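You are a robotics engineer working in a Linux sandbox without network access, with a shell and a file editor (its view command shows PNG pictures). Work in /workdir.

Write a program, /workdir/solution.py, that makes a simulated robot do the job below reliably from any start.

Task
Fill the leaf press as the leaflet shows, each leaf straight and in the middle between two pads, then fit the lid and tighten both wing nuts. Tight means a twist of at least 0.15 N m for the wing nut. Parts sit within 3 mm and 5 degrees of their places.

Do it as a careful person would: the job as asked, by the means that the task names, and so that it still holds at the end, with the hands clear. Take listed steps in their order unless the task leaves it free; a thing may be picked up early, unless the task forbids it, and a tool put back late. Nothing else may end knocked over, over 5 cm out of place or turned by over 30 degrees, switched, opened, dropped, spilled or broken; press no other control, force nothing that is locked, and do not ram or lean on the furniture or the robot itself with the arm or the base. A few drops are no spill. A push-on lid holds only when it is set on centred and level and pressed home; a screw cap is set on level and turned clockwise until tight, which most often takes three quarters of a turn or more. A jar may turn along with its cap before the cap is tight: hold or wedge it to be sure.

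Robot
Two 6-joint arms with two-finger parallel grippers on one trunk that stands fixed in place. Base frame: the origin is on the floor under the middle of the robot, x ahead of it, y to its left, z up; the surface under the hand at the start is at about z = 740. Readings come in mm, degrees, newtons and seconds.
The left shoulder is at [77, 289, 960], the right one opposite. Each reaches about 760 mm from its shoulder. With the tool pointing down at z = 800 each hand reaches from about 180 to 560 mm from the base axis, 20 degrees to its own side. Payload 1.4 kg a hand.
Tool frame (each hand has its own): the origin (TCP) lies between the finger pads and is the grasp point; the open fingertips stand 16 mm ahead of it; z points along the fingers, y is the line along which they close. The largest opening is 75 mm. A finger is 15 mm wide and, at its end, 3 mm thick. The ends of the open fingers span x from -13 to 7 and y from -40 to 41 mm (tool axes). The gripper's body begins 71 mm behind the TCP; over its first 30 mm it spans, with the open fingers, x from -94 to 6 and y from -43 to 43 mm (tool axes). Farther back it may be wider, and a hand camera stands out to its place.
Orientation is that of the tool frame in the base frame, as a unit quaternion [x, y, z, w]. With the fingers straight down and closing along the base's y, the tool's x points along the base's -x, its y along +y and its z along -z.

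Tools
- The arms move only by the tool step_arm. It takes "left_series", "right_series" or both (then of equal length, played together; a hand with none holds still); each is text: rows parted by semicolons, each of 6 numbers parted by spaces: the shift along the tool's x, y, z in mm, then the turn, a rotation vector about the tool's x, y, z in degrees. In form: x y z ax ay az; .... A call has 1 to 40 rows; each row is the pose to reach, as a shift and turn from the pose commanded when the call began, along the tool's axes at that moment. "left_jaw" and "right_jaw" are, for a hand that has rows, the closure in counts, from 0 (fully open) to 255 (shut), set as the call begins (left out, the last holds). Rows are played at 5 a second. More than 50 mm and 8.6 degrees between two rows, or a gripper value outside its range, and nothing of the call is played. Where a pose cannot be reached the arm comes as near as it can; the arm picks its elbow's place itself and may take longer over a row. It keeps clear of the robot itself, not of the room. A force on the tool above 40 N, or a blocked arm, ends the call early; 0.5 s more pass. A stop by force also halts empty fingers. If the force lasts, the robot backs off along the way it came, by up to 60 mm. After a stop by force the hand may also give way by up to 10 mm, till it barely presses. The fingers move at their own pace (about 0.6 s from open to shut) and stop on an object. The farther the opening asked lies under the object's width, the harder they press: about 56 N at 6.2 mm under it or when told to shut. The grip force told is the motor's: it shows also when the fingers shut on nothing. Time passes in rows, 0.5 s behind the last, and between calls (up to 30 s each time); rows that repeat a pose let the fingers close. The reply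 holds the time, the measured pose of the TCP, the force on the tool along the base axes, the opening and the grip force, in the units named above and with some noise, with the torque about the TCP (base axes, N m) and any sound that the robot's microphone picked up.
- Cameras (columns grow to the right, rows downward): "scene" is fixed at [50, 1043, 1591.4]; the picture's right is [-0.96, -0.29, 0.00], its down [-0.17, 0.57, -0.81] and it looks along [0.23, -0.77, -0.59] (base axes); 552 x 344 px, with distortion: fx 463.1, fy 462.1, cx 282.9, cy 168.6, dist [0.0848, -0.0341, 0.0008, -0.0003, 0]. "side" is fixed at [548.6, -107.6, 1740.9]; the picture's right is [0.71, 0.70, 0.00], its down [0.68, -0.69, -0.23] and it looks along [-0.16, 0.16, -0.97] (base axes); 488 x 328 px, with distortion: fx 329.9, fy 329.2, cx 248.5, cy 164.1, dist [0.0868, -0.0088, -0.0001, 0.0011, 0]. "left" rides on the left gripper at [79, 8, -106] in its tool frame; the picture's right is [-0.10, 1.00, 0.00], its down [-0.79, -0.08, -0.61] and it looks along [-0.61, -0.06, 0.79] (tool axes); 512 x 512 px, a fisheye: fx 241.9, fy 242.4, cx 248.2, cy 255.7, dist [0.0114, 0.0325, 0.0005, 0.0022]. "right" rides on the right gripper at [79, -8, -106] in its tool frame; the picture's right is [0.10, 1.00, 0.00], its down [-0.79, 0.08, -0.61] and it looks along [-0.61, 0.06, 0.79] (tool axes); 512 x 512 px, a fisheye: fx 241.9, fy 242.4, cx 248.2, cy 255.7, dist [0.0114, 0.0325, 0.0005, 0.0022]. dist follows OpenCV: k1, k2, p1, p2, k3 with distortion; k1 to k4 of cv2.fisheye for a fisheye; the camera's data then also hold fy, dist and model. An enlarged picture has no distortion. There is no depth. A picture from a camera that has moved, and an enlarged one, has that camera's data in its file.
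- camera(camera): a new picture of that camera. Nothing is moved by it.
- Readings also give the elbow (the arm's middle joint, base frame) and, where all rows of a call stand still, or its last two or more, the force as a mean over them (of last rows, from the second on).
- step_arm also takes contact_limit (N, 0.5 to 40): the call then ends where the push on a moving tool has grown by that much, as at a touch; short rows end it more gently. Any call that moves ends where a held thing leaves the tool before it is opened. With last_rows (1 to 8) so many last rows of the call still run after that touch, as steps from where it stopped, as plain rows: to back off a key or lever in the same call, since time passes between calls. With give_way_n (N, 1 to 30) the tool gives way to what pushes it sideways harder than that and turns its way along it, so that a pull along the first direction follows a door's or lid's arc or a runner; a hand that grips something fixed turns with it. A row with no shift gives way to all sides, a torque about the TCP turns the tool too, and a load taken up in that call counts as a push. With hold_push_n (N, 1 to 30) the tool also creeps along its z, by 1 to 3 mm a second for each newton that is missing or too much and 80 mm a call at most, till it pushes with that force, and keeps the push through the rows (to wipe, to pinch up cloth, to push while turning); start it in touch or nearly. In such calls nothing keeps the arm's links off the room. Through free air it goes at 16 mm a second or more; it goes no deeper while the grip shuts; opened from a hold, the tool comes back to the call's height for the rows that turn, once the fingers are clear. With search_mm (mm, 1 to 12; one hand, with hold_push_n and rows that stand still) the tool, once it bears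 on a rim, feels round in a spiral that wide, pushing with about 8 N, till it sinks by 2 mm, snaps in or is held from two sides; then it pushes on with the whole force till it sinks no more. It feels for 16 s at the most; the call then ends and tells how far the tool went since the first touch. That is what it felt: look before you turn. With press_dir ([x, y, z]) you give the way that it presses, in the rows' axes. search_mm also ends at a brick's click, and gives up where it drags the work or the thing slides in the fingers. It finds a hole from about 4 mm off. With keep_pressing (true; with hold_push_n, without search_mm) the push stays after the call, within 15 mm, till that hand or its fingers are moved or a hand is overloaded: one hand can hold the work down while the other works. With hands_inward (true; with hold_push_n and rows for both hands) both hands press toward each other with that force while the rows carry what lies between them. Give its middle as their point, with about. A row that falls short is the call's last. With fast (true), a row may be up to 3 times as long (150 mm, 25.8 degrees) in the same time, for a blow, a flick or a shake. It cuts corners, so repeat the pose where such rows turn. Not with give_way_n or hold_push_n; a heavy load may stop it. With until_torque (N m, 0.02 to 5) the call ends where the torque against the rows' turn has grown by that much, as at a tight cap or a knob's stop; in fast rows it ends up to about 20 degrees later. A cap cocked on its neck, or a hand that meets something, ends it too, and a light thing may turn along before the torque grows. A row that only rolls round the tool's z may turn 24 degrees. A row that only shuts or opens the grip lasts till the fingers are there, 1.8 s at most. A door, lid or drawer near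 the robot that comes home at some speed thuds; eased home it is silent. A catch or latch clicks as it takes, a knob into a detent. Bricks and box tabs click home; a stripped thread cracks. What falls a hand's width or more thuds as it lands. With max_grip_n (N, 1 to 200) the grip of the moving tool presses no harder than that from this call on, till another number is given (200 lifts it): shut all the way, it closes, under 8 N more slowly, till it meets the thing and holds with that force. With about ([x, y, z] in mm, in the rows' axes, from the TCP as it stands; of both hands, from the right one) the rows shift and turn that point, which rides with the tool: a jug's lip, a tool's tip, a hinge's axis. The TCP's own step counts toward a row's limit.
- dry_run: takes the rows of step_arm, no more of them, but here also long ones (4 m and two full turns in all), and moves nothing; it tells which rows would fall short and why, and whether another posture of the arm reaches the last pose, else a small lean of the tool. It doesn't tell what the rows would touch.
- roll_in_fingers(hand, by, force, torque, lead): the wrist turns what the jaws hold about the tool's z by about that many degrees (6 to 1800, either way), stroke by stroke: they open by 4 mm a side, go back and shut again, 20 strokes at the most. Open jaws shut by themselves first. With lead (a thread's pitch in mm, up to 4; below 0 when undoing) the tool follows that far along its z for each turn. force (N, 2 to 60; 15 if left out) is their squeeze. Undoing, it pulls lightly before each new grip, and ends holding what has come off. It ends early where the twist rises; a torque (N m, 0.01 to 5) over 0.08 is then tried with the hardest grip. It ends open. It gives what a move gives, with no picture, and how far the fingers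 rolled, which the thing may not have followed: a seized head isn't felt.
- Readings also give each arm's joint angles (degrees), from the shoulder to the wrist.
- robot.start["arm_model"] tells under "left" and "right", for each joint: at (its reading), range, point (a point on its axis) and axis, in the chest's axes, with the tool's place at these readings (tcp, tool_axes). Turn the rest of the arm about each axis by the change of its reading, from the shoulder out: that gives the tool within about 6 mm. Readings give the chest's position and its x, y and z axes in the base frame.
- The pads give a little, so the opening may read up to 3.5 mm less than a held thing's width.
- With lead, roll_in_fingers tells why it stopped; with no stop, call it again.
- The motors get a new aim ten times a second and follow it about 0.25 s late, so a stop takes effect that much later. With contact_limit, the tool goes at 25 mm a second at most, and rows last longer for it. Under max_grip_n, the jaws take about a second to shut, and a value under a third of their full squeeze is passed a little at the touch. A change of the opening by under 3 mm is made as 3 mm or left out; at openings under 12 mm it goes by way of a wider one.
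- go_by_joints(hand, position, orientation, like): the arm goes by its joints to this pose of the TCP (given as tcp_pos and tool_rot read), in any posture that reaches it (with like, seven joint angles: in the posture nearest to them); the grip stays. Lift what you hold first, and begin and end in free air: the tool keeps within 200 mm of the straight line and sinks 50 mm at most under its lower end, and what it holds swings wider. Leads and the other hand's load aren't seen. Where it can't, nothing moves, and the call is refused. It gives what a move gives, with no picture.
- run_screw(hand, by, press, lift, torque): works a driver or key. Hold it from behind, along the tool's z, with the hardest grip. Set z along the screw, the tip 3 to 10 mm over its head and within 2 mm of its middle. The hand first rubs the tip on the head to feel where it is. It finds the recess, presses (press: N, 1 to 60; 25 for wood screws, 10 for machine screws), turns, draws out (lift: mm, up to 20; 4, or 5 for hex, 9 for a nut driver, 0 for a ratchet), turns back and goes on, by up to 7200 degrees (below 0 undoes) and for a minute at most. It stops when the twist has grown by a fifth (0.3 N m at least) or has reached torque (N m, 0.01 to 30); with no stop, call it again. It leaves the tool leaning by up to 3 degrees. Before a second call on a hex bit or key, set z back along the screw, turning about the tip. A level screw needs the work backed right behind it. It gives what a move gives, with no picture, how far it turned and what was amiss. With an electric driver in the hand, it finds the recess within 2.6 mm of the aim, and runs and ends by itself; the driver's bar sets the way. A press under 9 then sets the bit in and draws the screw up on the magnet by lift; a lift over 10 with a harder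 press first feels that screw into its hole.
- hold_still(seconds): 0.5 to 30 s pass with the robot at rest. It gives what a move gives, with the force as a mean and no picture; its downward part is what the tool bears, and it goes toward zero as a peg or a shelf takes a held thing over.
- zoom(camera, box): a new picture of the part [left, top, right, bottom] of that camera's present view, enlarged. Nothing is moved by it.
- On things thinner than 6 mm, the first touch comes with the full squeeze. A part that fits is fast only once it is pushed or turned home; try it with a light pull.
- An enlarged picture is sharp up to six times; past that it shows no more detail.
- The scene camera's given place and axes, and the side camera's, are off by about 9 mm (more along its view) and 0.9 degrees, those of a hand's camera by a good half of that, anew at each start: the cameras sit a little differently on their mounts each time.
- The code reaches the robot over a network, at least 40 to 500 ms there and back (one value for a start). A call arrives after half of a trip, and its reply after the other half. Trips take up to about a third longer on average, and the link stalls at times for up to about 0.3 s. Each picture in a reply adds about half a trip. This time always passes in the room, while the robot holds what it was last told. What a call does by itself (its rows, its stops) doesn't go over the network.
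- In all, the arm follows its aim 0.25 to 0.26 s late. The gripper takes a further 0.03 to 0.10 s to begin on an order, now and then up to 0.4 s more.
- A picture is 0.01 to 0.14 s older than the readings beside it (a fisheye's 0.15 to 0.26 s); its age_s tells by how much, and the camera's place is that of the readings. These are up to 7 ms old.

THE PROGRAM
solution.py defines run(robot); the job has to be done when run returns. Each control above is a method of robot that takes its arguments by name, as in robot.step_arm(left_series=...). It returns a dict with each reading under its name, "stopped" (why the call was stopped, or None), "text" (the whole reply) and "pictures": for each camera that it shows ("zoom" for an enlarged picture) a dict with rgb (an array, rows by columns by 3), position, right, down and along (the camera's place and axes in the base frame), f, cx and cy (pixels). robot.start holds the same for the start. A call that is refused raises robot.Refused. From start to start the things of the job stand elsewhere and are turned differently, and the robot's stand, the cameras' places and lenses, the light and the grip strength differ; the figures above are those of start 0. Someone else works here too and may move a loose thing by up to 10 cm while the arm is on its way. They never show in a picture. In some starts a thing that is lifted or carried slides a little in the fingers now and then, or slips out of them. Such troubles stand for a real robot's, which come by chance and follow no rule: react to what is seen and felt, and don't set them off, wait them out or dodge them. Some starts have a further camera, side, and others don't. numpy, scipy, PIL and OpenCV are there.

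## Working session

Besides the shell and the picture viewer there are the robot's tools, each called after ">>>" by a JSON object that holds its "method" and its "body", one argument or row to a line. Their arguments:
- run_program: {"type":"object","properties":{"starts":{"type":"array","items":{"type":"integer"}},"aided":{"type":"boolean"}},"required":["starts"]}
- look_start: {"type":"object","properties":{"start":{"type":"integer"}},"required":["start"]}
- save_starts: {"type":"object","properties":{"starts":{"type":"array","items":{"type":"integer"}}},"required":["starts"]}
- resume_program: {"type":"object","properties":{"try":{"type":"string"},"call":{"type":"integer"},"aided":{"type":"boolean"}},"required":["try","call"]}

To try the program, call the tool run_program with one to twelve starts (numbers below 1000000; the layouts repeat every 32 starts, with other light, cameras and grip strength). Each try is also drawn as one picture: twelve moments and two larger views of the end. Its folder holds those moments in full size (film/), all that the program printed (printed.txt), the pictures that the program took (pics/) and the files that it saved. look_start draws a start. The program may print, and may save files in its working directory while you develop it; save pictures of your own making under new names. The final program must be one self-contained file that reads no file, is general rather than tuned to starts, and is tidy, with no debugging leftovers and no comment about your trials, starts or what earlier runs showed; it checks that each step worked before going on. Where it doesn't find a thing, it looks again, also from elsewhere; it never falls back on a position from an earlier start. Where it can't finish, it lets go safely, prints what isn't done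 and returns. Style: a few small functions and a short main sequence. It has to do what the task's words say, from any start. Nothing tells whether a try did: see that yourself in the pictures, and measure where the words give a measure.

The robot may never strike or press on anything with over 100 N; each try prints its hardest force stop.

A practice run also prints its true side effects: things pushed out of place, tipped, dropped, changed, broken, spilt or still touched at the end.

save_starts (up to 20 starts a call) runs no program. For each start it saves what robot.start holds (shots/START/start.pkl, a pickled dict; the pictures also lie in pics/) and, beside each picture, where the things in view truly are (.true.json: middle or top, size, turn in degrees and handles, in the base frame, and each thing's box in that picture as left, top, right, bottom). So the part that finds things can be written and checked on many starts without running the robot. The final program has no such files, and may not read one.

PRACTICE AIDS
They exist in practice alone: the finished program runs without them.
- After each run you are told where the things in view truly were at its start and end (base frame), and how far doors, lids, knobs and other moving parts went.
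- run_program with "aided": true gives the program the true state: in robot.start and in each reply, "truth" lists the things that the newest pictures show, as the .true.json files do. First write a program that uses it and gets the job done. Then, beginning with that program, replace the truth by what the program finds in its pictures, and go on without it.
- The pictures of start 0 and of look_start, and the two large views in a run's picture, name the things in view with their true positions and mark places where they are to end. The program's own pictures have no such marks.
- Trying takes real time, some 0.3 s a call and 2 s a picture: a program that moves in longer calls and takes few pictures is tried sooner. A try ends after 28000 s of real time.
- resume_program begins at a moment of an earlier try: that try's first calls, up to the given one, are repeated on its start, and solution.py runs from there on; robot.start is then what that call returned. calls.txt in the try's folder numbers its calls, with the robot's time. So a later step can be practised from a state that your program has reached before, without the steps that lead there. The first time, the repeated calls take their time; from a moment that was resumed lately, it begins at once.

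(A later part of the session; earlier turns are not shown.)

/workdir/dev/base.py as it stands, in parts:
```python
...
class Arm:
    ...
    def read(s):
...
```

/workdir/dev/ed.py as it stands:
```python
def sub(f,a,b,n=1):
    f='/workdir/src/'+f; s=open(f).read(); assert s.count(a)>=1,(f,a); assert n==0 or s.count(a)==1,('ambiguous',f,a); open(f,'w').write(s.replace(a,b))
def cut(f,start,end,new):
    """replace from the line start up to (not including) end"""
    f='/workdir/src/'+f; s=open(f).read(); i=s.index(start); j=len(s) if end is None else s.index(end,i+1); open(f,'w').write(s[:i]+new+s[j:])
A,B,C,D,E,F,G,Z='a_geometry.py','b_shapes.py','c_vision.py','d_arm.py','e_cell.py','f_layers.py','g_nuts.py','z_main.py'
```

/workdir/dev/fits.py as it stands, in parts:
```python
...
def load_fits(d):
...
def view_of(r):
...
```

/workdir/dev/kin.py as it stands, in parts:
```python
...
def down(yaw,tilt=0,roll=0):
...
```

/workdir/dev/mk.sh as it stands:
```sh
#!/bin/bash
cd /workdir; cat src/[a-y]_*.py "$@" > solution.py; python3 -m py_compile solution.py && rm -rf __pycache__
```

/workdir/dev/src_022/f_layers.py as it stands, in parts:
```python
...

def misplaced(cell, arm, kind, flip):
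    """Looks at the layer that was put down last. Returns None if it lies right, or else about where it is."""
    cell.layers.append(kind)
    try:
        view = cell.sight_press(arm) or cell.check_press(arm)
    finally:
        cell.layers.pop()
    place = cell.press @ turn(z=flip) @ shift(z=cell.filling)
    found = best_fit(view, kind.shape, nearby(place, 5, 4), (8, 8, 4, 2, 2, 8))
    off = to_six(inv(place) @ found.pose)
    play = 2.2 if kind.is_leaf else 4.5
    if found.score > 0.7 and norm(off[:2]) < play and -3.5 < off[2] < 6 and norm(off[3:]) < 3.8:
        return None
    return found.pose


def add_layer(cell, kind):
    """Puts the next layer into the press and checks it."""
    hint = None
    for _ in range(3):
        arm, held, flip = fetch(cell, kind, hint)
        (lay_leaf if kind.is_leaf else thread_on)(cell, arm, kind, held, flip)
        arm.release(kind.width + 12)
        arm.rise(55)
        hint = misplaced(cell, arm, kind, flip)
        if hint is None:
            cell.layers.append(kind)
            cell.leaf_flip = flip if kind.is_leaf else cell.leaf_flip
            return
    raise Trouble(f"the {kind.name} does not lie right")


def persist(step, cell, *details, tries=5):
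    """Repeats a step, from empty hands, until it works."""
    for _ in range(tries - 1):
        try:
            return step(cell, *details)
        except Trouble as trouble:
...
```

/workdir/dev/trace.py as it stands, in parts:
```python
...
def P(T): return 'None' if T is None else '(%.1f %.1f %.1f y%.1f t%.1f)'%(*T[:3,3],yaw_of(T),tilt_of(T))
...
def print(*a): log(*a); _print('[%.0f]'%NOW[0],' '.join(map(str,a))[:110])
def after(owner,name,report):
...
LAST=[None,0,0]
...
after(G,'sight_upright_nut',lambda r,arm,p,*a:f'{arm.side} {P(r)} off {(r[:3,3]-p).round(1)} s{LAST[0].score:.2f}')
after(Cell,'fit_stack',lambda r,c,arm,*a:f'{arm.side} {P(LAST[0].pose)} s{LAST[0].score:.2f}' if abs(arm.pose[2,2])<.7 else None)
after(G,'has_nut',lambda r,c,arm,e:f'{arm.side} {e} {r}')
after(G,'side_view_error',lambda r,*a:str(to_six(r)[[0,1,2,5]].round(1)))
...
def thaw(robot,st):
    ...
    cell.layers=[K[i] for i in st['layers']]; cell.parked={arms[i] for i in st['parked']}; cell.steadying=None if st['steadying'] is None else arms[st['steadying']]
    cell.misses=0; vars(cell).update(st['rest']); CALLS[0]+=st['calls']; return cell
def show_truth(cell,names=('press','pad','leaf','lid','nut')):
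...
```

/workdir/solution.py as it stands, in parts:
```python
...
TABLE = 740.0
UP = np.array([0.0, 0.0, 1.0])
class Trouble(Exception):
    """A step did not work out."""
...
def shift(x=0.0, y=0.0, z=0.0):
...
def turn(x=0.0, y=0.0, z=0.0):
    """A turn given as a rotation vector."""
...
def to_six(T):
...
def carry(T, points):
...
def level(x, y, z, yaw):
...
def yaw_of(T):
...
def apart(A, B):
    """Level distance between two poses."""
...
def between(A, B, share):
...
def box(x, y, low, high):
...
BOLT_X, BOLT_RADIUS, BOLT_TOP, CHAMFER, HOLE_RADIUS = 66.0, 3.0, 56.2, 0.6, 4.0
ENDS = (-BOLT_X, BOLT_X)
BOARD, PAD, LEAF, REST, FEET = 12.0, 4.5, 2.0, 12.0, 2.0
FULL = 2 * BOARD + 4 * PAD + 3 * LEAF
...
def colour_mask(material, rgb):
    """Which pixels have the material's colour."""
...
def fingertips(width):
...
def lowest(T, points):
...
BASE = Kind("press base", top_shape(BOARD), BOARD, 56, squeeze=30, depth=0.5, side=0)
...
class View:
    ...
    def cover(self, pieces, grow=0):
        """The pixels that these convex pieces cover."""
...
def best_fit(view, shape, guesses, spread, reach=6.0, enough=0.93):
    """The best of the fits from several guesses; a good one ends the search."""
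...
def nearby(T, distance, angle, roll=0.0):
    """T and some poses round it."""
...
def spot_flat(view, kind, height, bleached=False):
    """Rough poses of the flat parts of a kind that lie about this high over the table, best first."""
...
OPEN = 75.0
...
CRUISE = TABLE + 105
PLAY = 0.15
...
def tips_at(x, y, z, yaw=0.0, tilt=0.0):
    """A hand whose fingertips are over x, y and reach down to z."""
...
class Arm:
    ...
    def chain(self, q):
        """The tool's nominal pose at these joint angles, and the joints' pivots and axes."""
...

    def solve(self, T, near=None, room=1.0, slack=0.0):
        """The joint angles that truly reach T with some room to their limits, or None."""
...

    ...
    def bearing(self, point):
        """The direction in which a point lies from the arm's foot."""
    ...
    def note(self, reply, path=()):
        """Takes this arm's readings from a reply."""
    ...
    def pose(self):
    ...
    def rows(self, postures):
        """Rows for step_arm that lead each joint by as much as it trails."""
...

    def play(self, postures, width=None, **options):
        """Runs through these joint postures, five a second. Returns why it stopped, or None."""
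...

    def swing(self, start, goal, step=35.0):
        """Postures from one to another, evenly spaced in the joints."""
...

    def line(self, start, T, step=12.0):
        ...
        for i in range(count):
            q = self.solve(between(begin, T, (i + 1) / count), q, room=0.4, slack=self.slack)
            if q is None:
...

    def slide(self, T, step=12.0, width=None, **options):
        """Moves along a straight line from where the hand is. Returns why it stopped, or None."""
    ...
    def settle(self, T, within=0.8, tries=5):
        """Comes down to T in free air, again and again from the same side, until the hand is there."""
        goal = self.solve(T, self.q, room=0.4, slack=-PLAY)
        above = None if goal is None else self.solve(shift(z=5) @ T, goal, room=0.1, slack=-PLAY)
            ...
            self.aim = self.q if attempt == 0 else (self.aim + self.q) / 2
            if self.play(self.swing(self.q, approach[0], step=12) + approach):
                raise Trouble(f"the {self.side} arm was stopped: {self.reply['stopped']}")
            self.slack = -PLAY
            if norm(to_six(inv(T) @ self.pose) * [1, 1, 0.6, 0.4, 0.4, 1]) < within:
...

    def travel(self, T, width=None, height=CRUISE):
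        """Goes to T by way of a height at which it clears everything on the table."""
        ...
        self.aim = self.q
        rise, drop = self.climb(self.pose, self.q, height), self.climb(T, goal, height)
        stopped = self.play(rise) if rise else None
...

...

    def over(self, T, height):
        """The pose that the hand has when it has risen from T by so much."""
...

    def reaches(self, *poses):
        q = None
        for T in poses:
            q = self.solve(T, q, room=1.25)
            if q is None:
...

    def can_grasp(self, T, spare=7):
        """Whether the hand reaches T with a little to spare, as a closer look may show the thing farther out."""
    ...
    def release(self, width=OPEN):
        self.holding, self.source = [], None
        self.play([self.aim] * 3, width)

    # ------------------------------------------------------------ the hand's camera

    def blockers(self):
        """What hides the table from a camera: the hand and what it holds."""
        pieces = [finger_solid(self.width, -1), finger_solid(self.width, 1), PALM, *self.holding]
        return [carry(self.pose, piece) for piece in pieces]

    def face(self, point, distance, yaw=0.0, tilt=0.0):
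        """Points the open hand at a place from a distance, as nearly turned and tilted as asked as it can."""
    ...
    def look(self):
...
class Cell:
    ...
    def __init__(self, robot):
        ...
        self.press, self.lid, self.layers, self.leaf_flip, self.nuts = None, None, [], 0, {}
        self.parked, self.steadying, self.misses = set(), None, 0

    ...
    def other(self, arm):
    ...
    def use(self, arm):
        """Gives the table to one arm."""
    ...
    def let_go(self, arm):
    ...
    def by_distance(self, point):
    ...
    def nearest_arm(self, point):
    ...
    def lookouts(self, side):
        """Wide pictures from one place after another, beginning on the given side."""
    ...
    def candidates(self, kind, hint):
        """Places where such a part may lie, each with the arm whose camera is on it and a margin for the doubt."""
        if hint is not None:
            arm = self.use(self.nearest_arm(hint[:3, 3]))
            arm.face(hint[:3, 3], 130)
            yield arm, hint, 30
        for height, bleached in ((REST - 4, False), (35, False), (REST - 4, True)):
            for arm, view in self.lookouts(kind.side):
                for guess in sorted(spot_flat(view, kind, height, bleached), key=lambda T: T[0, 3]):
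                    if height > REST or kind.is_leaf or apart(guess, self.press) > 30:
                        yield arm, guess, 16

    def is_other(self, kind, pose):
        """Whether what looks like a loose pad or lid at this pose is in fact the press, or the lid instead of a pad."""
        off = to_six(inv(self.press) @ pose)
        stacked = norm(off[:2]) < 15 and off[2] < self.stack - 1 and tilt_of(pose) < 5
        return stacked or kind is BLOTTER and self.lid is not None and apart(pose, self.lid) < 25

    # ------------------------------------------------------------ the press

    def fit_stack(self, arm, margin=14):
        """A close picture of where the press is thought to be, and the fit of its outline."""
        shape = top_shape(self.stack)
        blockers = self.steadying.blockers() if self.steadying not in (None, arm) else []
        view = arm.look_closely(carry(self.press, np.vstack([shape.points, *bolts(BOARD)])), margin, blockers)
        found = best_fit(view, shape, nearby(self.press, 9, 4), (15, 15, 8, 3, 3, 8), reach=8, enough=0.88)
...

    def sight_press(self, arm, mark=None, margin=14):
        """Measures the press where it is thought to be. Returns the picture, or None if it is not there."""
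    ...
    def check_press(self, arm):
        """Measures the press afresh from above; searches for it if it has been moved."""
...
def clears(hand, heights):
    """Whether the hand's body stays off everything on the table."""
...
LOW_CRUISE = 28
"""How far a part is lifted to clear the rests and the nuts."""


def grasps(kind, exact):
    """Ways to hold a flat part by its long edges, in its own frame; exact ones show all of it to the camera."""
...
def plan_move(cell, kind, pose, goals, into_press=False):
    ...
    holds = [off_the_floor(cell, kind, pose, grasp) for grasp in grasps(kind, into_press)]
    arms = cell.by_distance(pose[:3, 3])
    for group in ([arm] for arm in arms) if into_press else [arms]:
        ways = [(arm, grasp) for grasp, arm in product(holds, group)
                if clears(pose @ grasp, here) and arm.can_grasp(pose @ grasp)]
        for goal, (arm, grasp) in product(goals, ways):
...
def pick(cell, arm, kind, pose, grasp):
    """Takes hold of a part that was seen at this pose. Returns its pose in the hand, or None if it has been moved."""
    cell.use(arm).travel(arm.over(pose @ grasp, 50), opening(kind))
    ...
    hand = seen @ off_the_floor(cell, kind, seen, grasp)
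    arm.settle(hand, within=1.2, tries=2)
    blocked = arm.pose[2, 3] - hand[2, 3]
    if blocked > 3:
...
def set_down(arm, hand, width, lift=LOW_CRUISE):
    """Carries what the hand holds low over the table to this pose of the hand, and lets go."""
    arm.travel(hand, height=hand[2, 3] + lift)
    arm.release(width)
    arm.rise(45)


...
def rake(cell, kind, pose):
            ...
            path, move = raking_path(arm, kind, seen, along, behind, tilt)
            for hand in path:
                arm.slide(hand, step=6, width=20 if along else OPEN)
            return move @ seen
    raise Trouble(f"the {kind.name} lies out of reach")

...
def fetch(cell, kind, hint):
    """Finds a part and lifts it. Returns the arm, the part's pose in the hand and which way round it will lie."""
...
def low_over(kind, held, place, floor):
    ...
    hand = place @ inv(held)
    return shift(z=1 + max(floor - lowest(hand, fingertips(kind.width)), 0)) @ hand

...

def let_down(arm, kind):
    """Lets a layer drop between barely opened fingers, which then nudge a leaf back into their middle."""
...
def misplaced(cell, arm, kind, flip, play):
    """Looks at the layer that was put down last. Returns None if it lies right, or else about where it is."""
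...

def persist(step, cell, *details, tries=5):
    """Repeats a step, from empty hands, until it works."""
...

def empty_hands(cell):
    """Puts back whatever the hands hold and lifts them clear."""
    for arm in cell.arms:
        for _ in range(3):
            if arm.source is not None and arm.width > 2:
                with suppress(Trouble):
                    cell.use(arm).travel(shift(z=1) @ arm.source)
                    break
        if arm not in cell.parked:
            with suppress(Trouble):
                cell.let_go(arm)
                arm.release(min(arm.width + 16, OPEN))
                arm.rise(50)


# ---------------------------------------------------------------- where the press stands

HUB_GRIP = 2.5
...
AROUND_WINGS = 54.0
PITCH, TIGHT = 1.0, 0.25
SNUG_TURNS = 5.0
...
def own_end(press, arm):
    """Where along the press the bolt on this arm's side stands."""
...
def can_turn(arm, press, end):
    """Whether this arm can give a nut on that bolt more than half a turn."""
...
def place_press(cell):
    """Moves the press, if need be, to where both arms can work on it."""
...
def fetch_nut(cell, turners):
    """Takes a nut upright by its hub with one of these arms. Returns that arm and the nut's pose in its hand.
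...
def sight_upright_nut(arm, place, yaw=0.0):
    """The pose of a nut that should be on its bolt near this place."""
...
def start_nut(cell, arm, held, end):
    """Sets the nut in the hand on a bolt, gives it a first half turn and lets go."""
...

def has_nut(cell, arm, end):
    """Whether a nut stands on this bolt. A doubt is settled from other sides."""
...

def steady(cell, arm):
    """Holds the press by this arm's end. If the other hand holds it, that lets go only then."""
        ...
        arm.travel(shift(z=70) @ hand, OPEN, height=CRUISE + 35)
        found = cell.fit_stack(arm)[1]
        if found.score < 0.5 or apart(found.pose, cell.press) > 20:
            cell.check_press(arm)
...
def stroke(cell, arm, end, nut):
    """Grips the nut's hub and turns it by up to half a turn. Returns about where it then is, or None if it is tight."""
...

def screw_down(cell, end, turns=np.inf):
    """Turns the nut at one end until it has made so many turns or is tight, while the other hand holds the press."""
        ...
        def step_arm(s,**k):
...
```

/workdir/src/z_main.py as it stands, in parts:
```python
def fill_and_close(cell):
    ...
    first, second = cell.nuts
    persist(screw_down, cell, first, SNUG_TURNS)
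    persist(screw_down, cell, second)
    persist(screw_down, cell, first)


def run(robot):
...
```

```bash
cd /workdir && cat > /tmp/e.py <<'EOF'
exec(open('/workdir/dev/ed.py').read())
# ---- arm
sub(D,"def solve(self, T, near=None, room=1.0, slack=0.0):","def solve(self, T, near=None, room=0.4, slack=0.0):")
sub(D,"q = self.solve(between(begin, T, (i + 1) / count), q, room=0.4, slack=self.slack)","q = self.solve(between(begin, T, (i + 1) / count), q, slack=self.slack)")
sub(D,"goal = self.solve(T, self.q, room=0.4, slack=-PLAY)","goal = self.solve(T, self.q, slack=-PLAY)")
cut(D,"    def play(self, postures","    def swing(self",'''    def step(self, path, **options):
        """One call of step_arm. Returns how far the hand is then off its aim."""
        try:
            self.note(self.robot.step_arm(**{self.side + "_series": self.rows(path)}, **options), path)
        except self.robot.Refused as refusal:
            self.aim = self.q
            raise Trouble(f"a move was refused: {refusal}") from refusal
        return norm(to_six(inv(self.chain(self.aim)[0]) @ self.chain(self.q)[0]) * [1, 1, 1, 2, 2, 2])

    def play(self, postures, width=None, **options):
        """Runs through these joint postures, five a second, and waits for the arm. Returns why it stopped, or None."""
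        if width is not None and not self.holding:
            options[self.side + "_jaw"] = int(round(255 * (1 - np.clip(width / OPEN, 0, 1))))
        for first in range(0, len(postures), 40):
            behind = self.step(postures[first:first + 40], **options)
            for _ in range(3):
                if behind > 7 and not self.reply["stopped"]:
                    before, behind = behind, self.step([self.aim] * 3)
                    if before - behind < 1:
                        break
            if self.reply["stopped"] or behind > 30:
                self.aim = self.q
                return self.reply["stopped"] or "the arm fell short"
        return None

''')
sub(D,'''            if self.play(self.swing(self.q, approach[0], step=12) + approach):
                raise Trouble(f"the {self.side} arm was stopped: {self.reply['stopped']}")
''','''            self.run(self.swing(self.q, approach[0], step=12) + approach)
''')
sub(D,"    def swing(self, start",'''    def run(self, postures, width=None):
        """The same for a move that nothing should stop."""
        stopped = self.play(postures, width)
        if stopped:
            raise Trouble(f"the {self.side} arm was stopped: {stopped}")

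    def swing(self, start''')
cut(D,"        rise, drop = self.climb(self.pose","    def over(self",'''        rise, drop = self.climb(self.pose, self.q, height, bend=35), self.climb(T, goal, height, bend=35)
        self.run(rise)
        self.run(self.swing(self.aim, (drop or [goal])[-1]) + drop[-2::-1] + [goal, goal], width)

    def climb(self, T, q, height, step=20.0, room=0.7, bend=0.0):
        """Postures that lift the hand from T to a height.

        At the end of its reach it draws back as it rises, and after the first step also to keep the elbow bent.
        """
        postures = []
        inward = self.pivots[0, :2] - T[:2, 3]
        while T[2, 3] < height - 1:
            rise = min(step, height - T[2, 3])
            ways = (shift(*(back * rise * inward / norm(inward)), rise) @ T for back in (0, 0.25, 0.5, 1))
            best = None
            for raised in ways:
                higher = self.solve(raised, q, room)
                if higher is not None:
                    best = raised, higher
                    if not postures or higher[2] > min(bend, q[2]):
                        break
            if best is None:
                break
            T, q = best
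            postures.append(q)
        return postures

    def rise(self, height, width=None):
        """Lifts the hand by so much, as straight as its reach allows. The fingers get a head start."""
        self.aim = self.q
        postures = self.climb(self.pose, self.q, self.pose[2, 3] + height, step=8.0)
        self.run(postures if width is None else [self.q] + postures, width)

''')
sub(D,'''    def reaches(self, *poses):
        q = None
        for T in poses:
            q = self.solve(T, q, room=1.25)''','''    def reaches(self, *poses, room=1.25):
        q = None
        for T in poses:
            q = self.solve(T, q, room)''')
sub(D,'''        self.play([self.aim] * 3, width)

''','''        self.play([self.aim] * 3, width)

    def let_fall(self, width, height):
        """Lets go and rises in one move, since the fingers' motion shakes the arm and would let it sink."""
        self.holding, self.source = [], None
        self.rise(height, width)

''')
# ---- cell
sub(E,"self.parked, self.steadying, self.misses = set(), None, 0","self.parked, self.steadying, self.misses, self.lost = set(), None, 0, None")
cut(E,"        if hint is not None:\n            arm = self.use(self.nearest_arm(hint","    def is_other",'''        if hint is not None:
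            arm = self.use(self.nearest_arm(hint[:3, 3]))
            arm.face(hint[:3, 3], 130)
            yield arm, hint, 30
            view = arm.look()
            guesses = [T for height in (REST - 4, 35, 52) for T in self.spot(view, kind, height)]
            yield from ((arm, T, 16) for T in sorted(guesses, key=lambda T: apart(T, hint)) if apart(T, hint) < 130)
        for height, bleached in ((REST - 4, False), (35, False), (REST - 4, True)):
            for arm, view in self.lookouts(kind.side):
                for guess in sorted(self.spot(view, kind, height, bleached), key=lambda T: T[0, 3]):
                    yield arm, guess, 16

    def spot(self, view, kind, height, bleached=False):
        guesses = spot_flat(view, kind, height, bleached)
        return [T for T in guesses if height > REST or kind.is_leaf or apart(T, self.press) > 30]

''')
sub(E,'''    def fit_stack(self, arm, margin=14):''','''    def fit_stack(self, arm, margin=14, hidden=()):''')
sub(E,'''        blockers = self.steadying.blockers() if self.steadying not in (None, arm) else []
''','''        blockers = [*hidden, *(self.steadying.blockers() if self.steadying not in (None, arm) else [])]
''')
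# ---- layers
sub(F,'''    arms = cell.by_distance(pose[:3, 3])
    for group''','''    arms, spare = cell.by_distance(pose[:3, 3]), 7 * (1 + cell.misses % 4)
    for group''')
sub(F,"if clears(pose @ grasp, here) and arm.can_grasp(pose @ grasp)]","if clears(pose @ grasp, here) and arm.can_grasp(pose @ grasp, spare)]")
sub(F,'''"""Takes hold of a part that was seen at this pose. Returns its pose in the hand, or None if it has been moved."""''',
 '''"""Takes hold of a part that was seen at this pose. Returns its pose in the hand, or None if it lies elsewhere."""''')
sub(F,'''    arm.settle(hand, within=1.2, tries=2)
    blocked''','''    if not arm.reaches(hand, shift(z=6) @ hand, room=0.6):
        cell.misses += 1
        return None
    cell.misses = 0
    arm.settle(hand, within=1.2, tries=2)
    blocked''')
sub(F,'''    arm.travel(hand, height=hand[2, 3] + lift)
    arm.release(width)
    arm.rise(45)
''','''    arm.travel(arm.over(hand, 14), height=hand[2, 3] + lift)
    arm.slide(hand, step=5)
    arm.release(width)
    arm.rise(45)
''')
sub(F,'''            for hand in path:
                arm.slide(hand, step=6, width=20 if along else OPEN)
            return move @ seen
''','''            if arm.reaches(*path, room=0.6):
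                for hand in path:
                    arm.slide(hand, step=6, width=20 if along else OPEN)
                return move @ seen
''')
sub(F,'''    return shift(z=1 + max(floor - lowest(hand, fingertips(kind.width)), 0)) @ hand''','''    return shift(z=3.5 + max(floor - lowest(hand, fingertips(kind.width)), 0)) @ hand''')
cut(F,"def let_down(","def persist(",'''def misplaced(cell, arm, kind, flip):
    """Looks at the layer that was put down last. Returns None if it lies right, or else about where it is."""
    beneath = cell.layers[-1] if cell.layers else BASE
    cell.layers.append(kind)
    try:
        view = cell.sight_press(arm) or cell.check_press(arm)
    finally:
        cell.layers.pop()
    place = cell.press @ turn(z=flip) @ shift(z=cell.filling)
    if beneath.is_leaf:
        middle = view.cover([carry(place, 0.6 * beneath.corners)]) > view.blind
        return place if colour_mask(beneath.shape.material, view.rgb)[middle].sum() > 0.3 * middle.sum() else None
    spread, play = ((8, 8, 0.4, 0.5, 0.5, 8), LEAF_PLAY) if kind.is_leaf else ((8, 8, 4, 2, 2, 8), 6.0)
    found = best_fit(view, kind.shape, nearby(place, 5, 4), spread)
    off = to_six(inv(place) @ found.pose)
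    if found.score > 0.7 and norm(off[:2]) < play and -4 < off[2] < 7 and norm(off[3:]) < 4:
        return None
    return found.pose


def add_layer(cell, kind):
    """Puts the next layer into the press and checks it."""
    hint, cell.lost = cell.lost, None
    for _ in range(4):
        arm, held, flip = fetch(cell, kind, hint)
        (lay_leaf if kind.is_leaf else thread_on)(cell, arm, kind, held, flip)
        arm.let_fall(arm.width + 13, 55)
        hint = misplaced(cell, arm, kind, flip)
        if hint is None:
            cell.layers.append(kind)
            cell.leaf_flip = flip if kind.is_leaf else cell.leaf_flip
            return
    cell.lost = hint
    raise Trouble(f"the {kind.name} does not lie right")


''')
sub(F,'''"""How far a part is lifted to clear the rests and the nuts."""
''','''"""How far a part is lifted to clear the rests and the nuts."""
LEAF_PLAY = 2.4
"""How far off the middle a leaf may lie before it is taken up again."""
''')
cut(F,"def empty_hands(",None,'''def empty_hands(cell):
    """Puts back whatever the hands hold and lifts them clear. Notes where a part has slipped out."""
    for arm in cell.arms:
        if arm.source is not None:
            cell.lost = level(*arm.pose[:2, 3], TABLE + REST, yaw_of(arm.pose))
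        for _ in range(3):
            if arm.source is not None and arm.width > 2:
                with suppress(Trouble):
                    source = arm.source
                    set_down(cell.use(arm), shift(z=1) @ source, min(arm.width + 16, OPEN), lift=90)
                    cell.lost = level(*source[:2, 3], TABLE + REST, yaw_of(source))
        if arm not in cell.parked:
            with suppress(Trouble):
                cell.let_go(arm)
                arm.release(min(arm.width + 16, OPEN))
                arm.rise(50)
''')
# ---- nuts
cut(G,"def has_nut(","def steady(",'''def nut_place(cell, end):
    """Where the nut on this bolt should be after the turns that it has made."""
    return carry(cell.press, [end, 0, max(BOLT_TOP - 2 - PITCH * cell.nuts[end], FULL - 3)])


def check_nut(cell, arm, end):
    """Makes sure that a nut stands on this bolt. A doubt is settled from other sides."""
    for yaw in (-80, 0, 70):
        cell.use(arm).face(carry(cell.press, [0.6 * end, 0, FULL]), 75, yaw)
        if cell.sight_press(arm) is None:
            cell.check_press(arm)
        place = nut_place(cell, end)
        with suppress(Trouble):
            if norm(sight_upright_nut(arm, place)[:3, 3] - place) < 9:
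                return
    del cell.nuts[end]
    raise Trouble("a wing nut did not stay on its bolt")


def add_nuts(cell):
    """Fetches one nut after the other and starts each on a bare bolt."""
    while len(cell.nuts) < len(ENDS):
        place_press(cell)
        ways = [(arm, end) for end, arm in product(ENDS, cell.arms)
                if end not in cell.nuts and can_turn(arm, cell.press, end)]
        arm, held = fetch_nut(cell, [arm for arm, _ in ways])
        end = max((end for turner, end in ways if turner is arm), key=lambda end: end * own_end(cell.press, arm))
        start_nut(cell, arm, held, end)
        cell.nuts[end] = 0.0
        check_nut(cell, arm, end)


''')
sub(G,'''        found = cell.fit_stack(arm)[1]
''','''        far_part = shift(-np.sign(grasp[0, 3]) * 30)
        found = cell.fit_stack(arm, hidden=[carry(cell.press @ far_part, box(60, 45, FULL, FULL + 1))])[1]
''')
cut(G,"def screw_down(",None,'''def screw_down(cell, arm, end, turns):
    """Turns the nut at one end until it has made so many turns or is tight, while the other hand holds the press."""
    steady(cell, cell.other(arm))
    place = nut_place(cell, end)
    arm.travel(tips_at(*place + 32 * UP, arm.bearing(place)), AROUND_WINGS, height=CRUISE + 20)
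    nut = sight_upright_nut(arm, place)
    for _ in range(28):
        nut = stroke(cell, arm, end, nut)
        if nut is None or cell.nuts[end] > turns:
            return arm.rise(40)
    raise Trouble("a wing nut does not get tight")


def tighten(cell, end, turns=np.inf):
    """Screws a nut down. If that fails because it has come off, the next try begins by putting it on again."""
    add_nuts(cell)
    place_press(cell)
    arm = next(arm for arm in cell.arms if own_end(cell.press, arm) == end)
    try:
        screw_down(cell, arm, end, turns)
    except Trouble:
        empty_hands(cell)
        check_nut(cell, arm, end)
        raise
''')
sub(Z,'''    persist(screw_down, cell, first, SNUG_TURNS)
    persist(screw_down, cell, second)
    persist(screw_down, cell, first)
''','''    persist(tighten, cell, first, SNUG_TURNS)
    persist(tighten, cell, second)
    persist(tighten, cell, first)
''')
T='../dev/trace.py'
sub(T,"after(G,'has_nut',lambda r,c,arm,e:f'{arm.side} {e} {r}')","after(G,'check_nut',lambda r,c,arm,e:f'{arm.side} {e} OK')")
sub(T,"after(Cell,'fit_stack',lambda r,c,arm,*a:f'{arm.side} {P(LAST[0].pose)} s{LAST[0].score:.2f}' if abs(arm.pose[2,2])<.7 else None)","after(Cell,'fit_stack',lambda r,c,arm,*a,**k:f'{arm.side} {P(LAST[0].pose)} s{LAST[0].score:.2f}' if k else None)\nafter(Arm,'travel',lambda r,arm,T,*a,**k:f'{arm.side} off {(arm.pose[:3,3]-T[:3,3]).round(1)} q{arm.q.round()}' if norm(arm.pose[:3,3]-T[:3,3])>8 else None)")
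sub(T,"cell.misses=0;","cell.misses=0; cell.lost=None;")
EOF
python3 /tmp/e.py && dev/mk.sh dev/trace.py src/z_main.py && python3 dev/names.py solution.py | head; grep -n "solve(" src/*.py | cut -c1-170
```

```text
undefined set()
unused ['sys', 'thaw', '__getattr__']
long [1978, 1979, 1997, 2002, 2005, 2006, 2010, 2014, 2015, 2016, 2033, 2034, 2035, 2036, 2042, 2043, 2045, 2046, 2058, 2064]
src/c_vision.py:160:            v -= np.linalg.solve(firmness + np.diag(spread ** -2), slope.T @ (weight * error) + v / spread ** 2)
src/d_arm.py:89:            step = np.linalg.solve(slope.T @ slope + 0.01 * np.eye(6), slope.T @ miss)
src/d_arm.py:93:    def solve(self, T, near=None, room=0.4, slack=0.0):
src/d_arm.py:200:            q = self.solve(between(begin, T, (i + 1) / count), q, slack=self.slack)
src/d_arm.py:216:        goal = self.solve(T, self.q, slack=-PLAY)
src/d_arm.py:217:        above = None if goal is None else self.solve(shift(z=5) @ T, goal, room=0.1, slack=-PLAY)
src/d_arm.py:231:        goal = self.solve(T)
src/d_arm.py:251:                higher = self.solve(raised, q, room)
src/d_arm.py:270:        q = self.solve(T)
src/d_arm.py:278:            q = self.solve(T, q, room)
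src/d_arm.py:402:        step = np.linalg.solve(normal, pull)
src/g_nuts.py:244:        q = arm.solve(shift(*point) @ level(0, 0, -sink * share, degrees * share) @ shift(*-point) @ start, q, 0.3)
```

```bash
cd /workdir && cat dev/lib.py | head -40; cat > /tmp/t.py <<'EOF'
exec(open('/workdir/dev/fits.py').read().split("if __name__")[0])
for run in ('027_start0','027_start8','027_start20','026_start10'):
    d=glob.glob('/workdir/runs/%s*'%run)[0]; F,pics=load_fits(d)
    for r in F:
        if r['shape']['material']=='wood' and r['shape']['slop']>0 and abs(r['camera'][2,2])<0.45 and r['file']:
            v,sh=view_of(r); press=r['guess']
            near=np.sign((inv(press)@r['camera'])[0,3])
            v.blind|=v.cover([carry(press@shift(-near*30),box(60,45,FULL,FULL+1))],grow=3)
            f=best_fit(v,sh,nearby(press,9,4),(15,15,8,3,3,8),reach=8,enough=0.88)
            pt=[near*71,0,FULL]
            print(run,r['n'],'old %.2f new %.2f'%(r['score'],f.score),len(f.matched),(carry(r['pose'],pt)-carry(press,pt)).round(1),(carry(f.pose,pt)-carry(press,pt)).round(1),'yaw %.1f %.1f'%(yaw_of(inv(press)@r['pose']),yaw_of(inv(press)@f.pose)))
EOF
python3 /tmp/t.py
```

```text
import glob,pickle,sys,os,json
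for f in sorted(glob.glob('/workdir/src/[a-y]_*.py')): exec(compile(open(f).read(),f,'exec'))
sys.path.insert(0,'/workdir/dev')
from tile import tile
class Fake:
    def __init__(s,i): s.start=pickle.load(open(f'/workdir/shots/{i}/start.pkl','rb'))
def truth(i):
    T={}
    for f in glob.glob(f'/workdir/shots/{i}/pics/*.true.json'):
        for t in json.load(open(f))['things']: T[(t['name'],tuple(t['centre']))]=t
    return list(T.values())
exec(open('/workdir/dev/show.py').read())
027_start0 185 old 0.50 new 0.81 96 [ 1.8  3.5 -0.6] [ 1.7  4.4 -0.7] yaw 0.8 -0.3
027_start0 187 old 0.46 new 0.74 100 [ 1.8  0.1 -0.5] [ 1.8 -0.4 -0.6] yaw -0.9 -0.7
027_start0 189 old 0.49 new 0.78 100 [ 1.9 -0.8 -0.6] [ 1.8  0.1 -0.8] yaw 0.3 -1.0
027_start0 191 old 0.48 new 0.77 100 [ 2.2 -0.9 -0.7] [ 2.2  0.  -1. ] yaw 0.2 -1.0
027_start0 193 old 0.45 new 0.71 100 [ 2.   0.4 -1. ] [ 1.8 -0.5 -0.9] yaw -0.6 -0.6
027_start0 195 old 0.48 new 0.79 99 [ 2.4 -1.  -0.2] [ 2.5  0.4 -0.6] yaw 0.4 -0.6
027_start0 197 old 0.51 new 0.80 100 [ 2.1 -0.4 -0.4] [ 2.2 -0.5 -0.7] yaw -0.5 -0.4
027_start0 221 old 0.93 new 0.96 104 [-1.2  6.2 -0.6] [-1.2  6.3 -0.7] yaw -0.2 -0.2
027_start0 251 old 0.62 new 0.81 99 [-6.  -2.1 -0. ] [-5.9 -1.6 -0.1] yaw -2.4 -2.2
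027_start8 239 old 0.66 new 0.99 97 [-3.   1.5 -0.7] [-3.   1.4 -0.6] yaw -1.6 -1.5
027_start8 263 old 0.96 new 0.99 106 [-1.7  9.1 -0.2] [-1.7  9.4 -0.5] yaw -1.2 -1.1
027_start8 293 old 0.48 new 0.77 83 [-11.9   4.6   0.1] [-12.1   5.5  -0.1] yaw 1.7 -0.2
027_start8 295 old 0.78 new 0.99 100 [-0.7 -1.8 -0.3] [-0.8 -1.6 -0.5] yaw -0.6 -0.9
027_start20 166 old 0.73 new 0.99 96 [-2.8  2.9 -0.1] [-2.6  3.1  0.1] yaw -1.0 -1.1
027_start20 190 old 0.86 new 0.99 106 [ 0.5 10.7  0.1] [ 0.5 10.7  0. ] yaw -0.1 -0.1
027_start20 220 old 0.88 new 0.99 95 [-4.   2.   0.2] [-3.9  2.4  0.1] yaw -1.9 -2.2
026_start10 4 old 0.72 new 0.30 81 [-9.6 -1.   0.5] [ 4.6  1.6 -6.6] yaw -0.2 2.4
026_start10 30 old 0.92 new 0.44 61 [-12.2   5.1  -1.4] [-2.7 -5.5  4.5] yaw 1.0 -2.3
026_start10 60 old 0.94 new 0.37 90 [-15.2  -1.9   1.7] [ 3.7 -3.3 -8.5] yaw -2.0 -0.3
```

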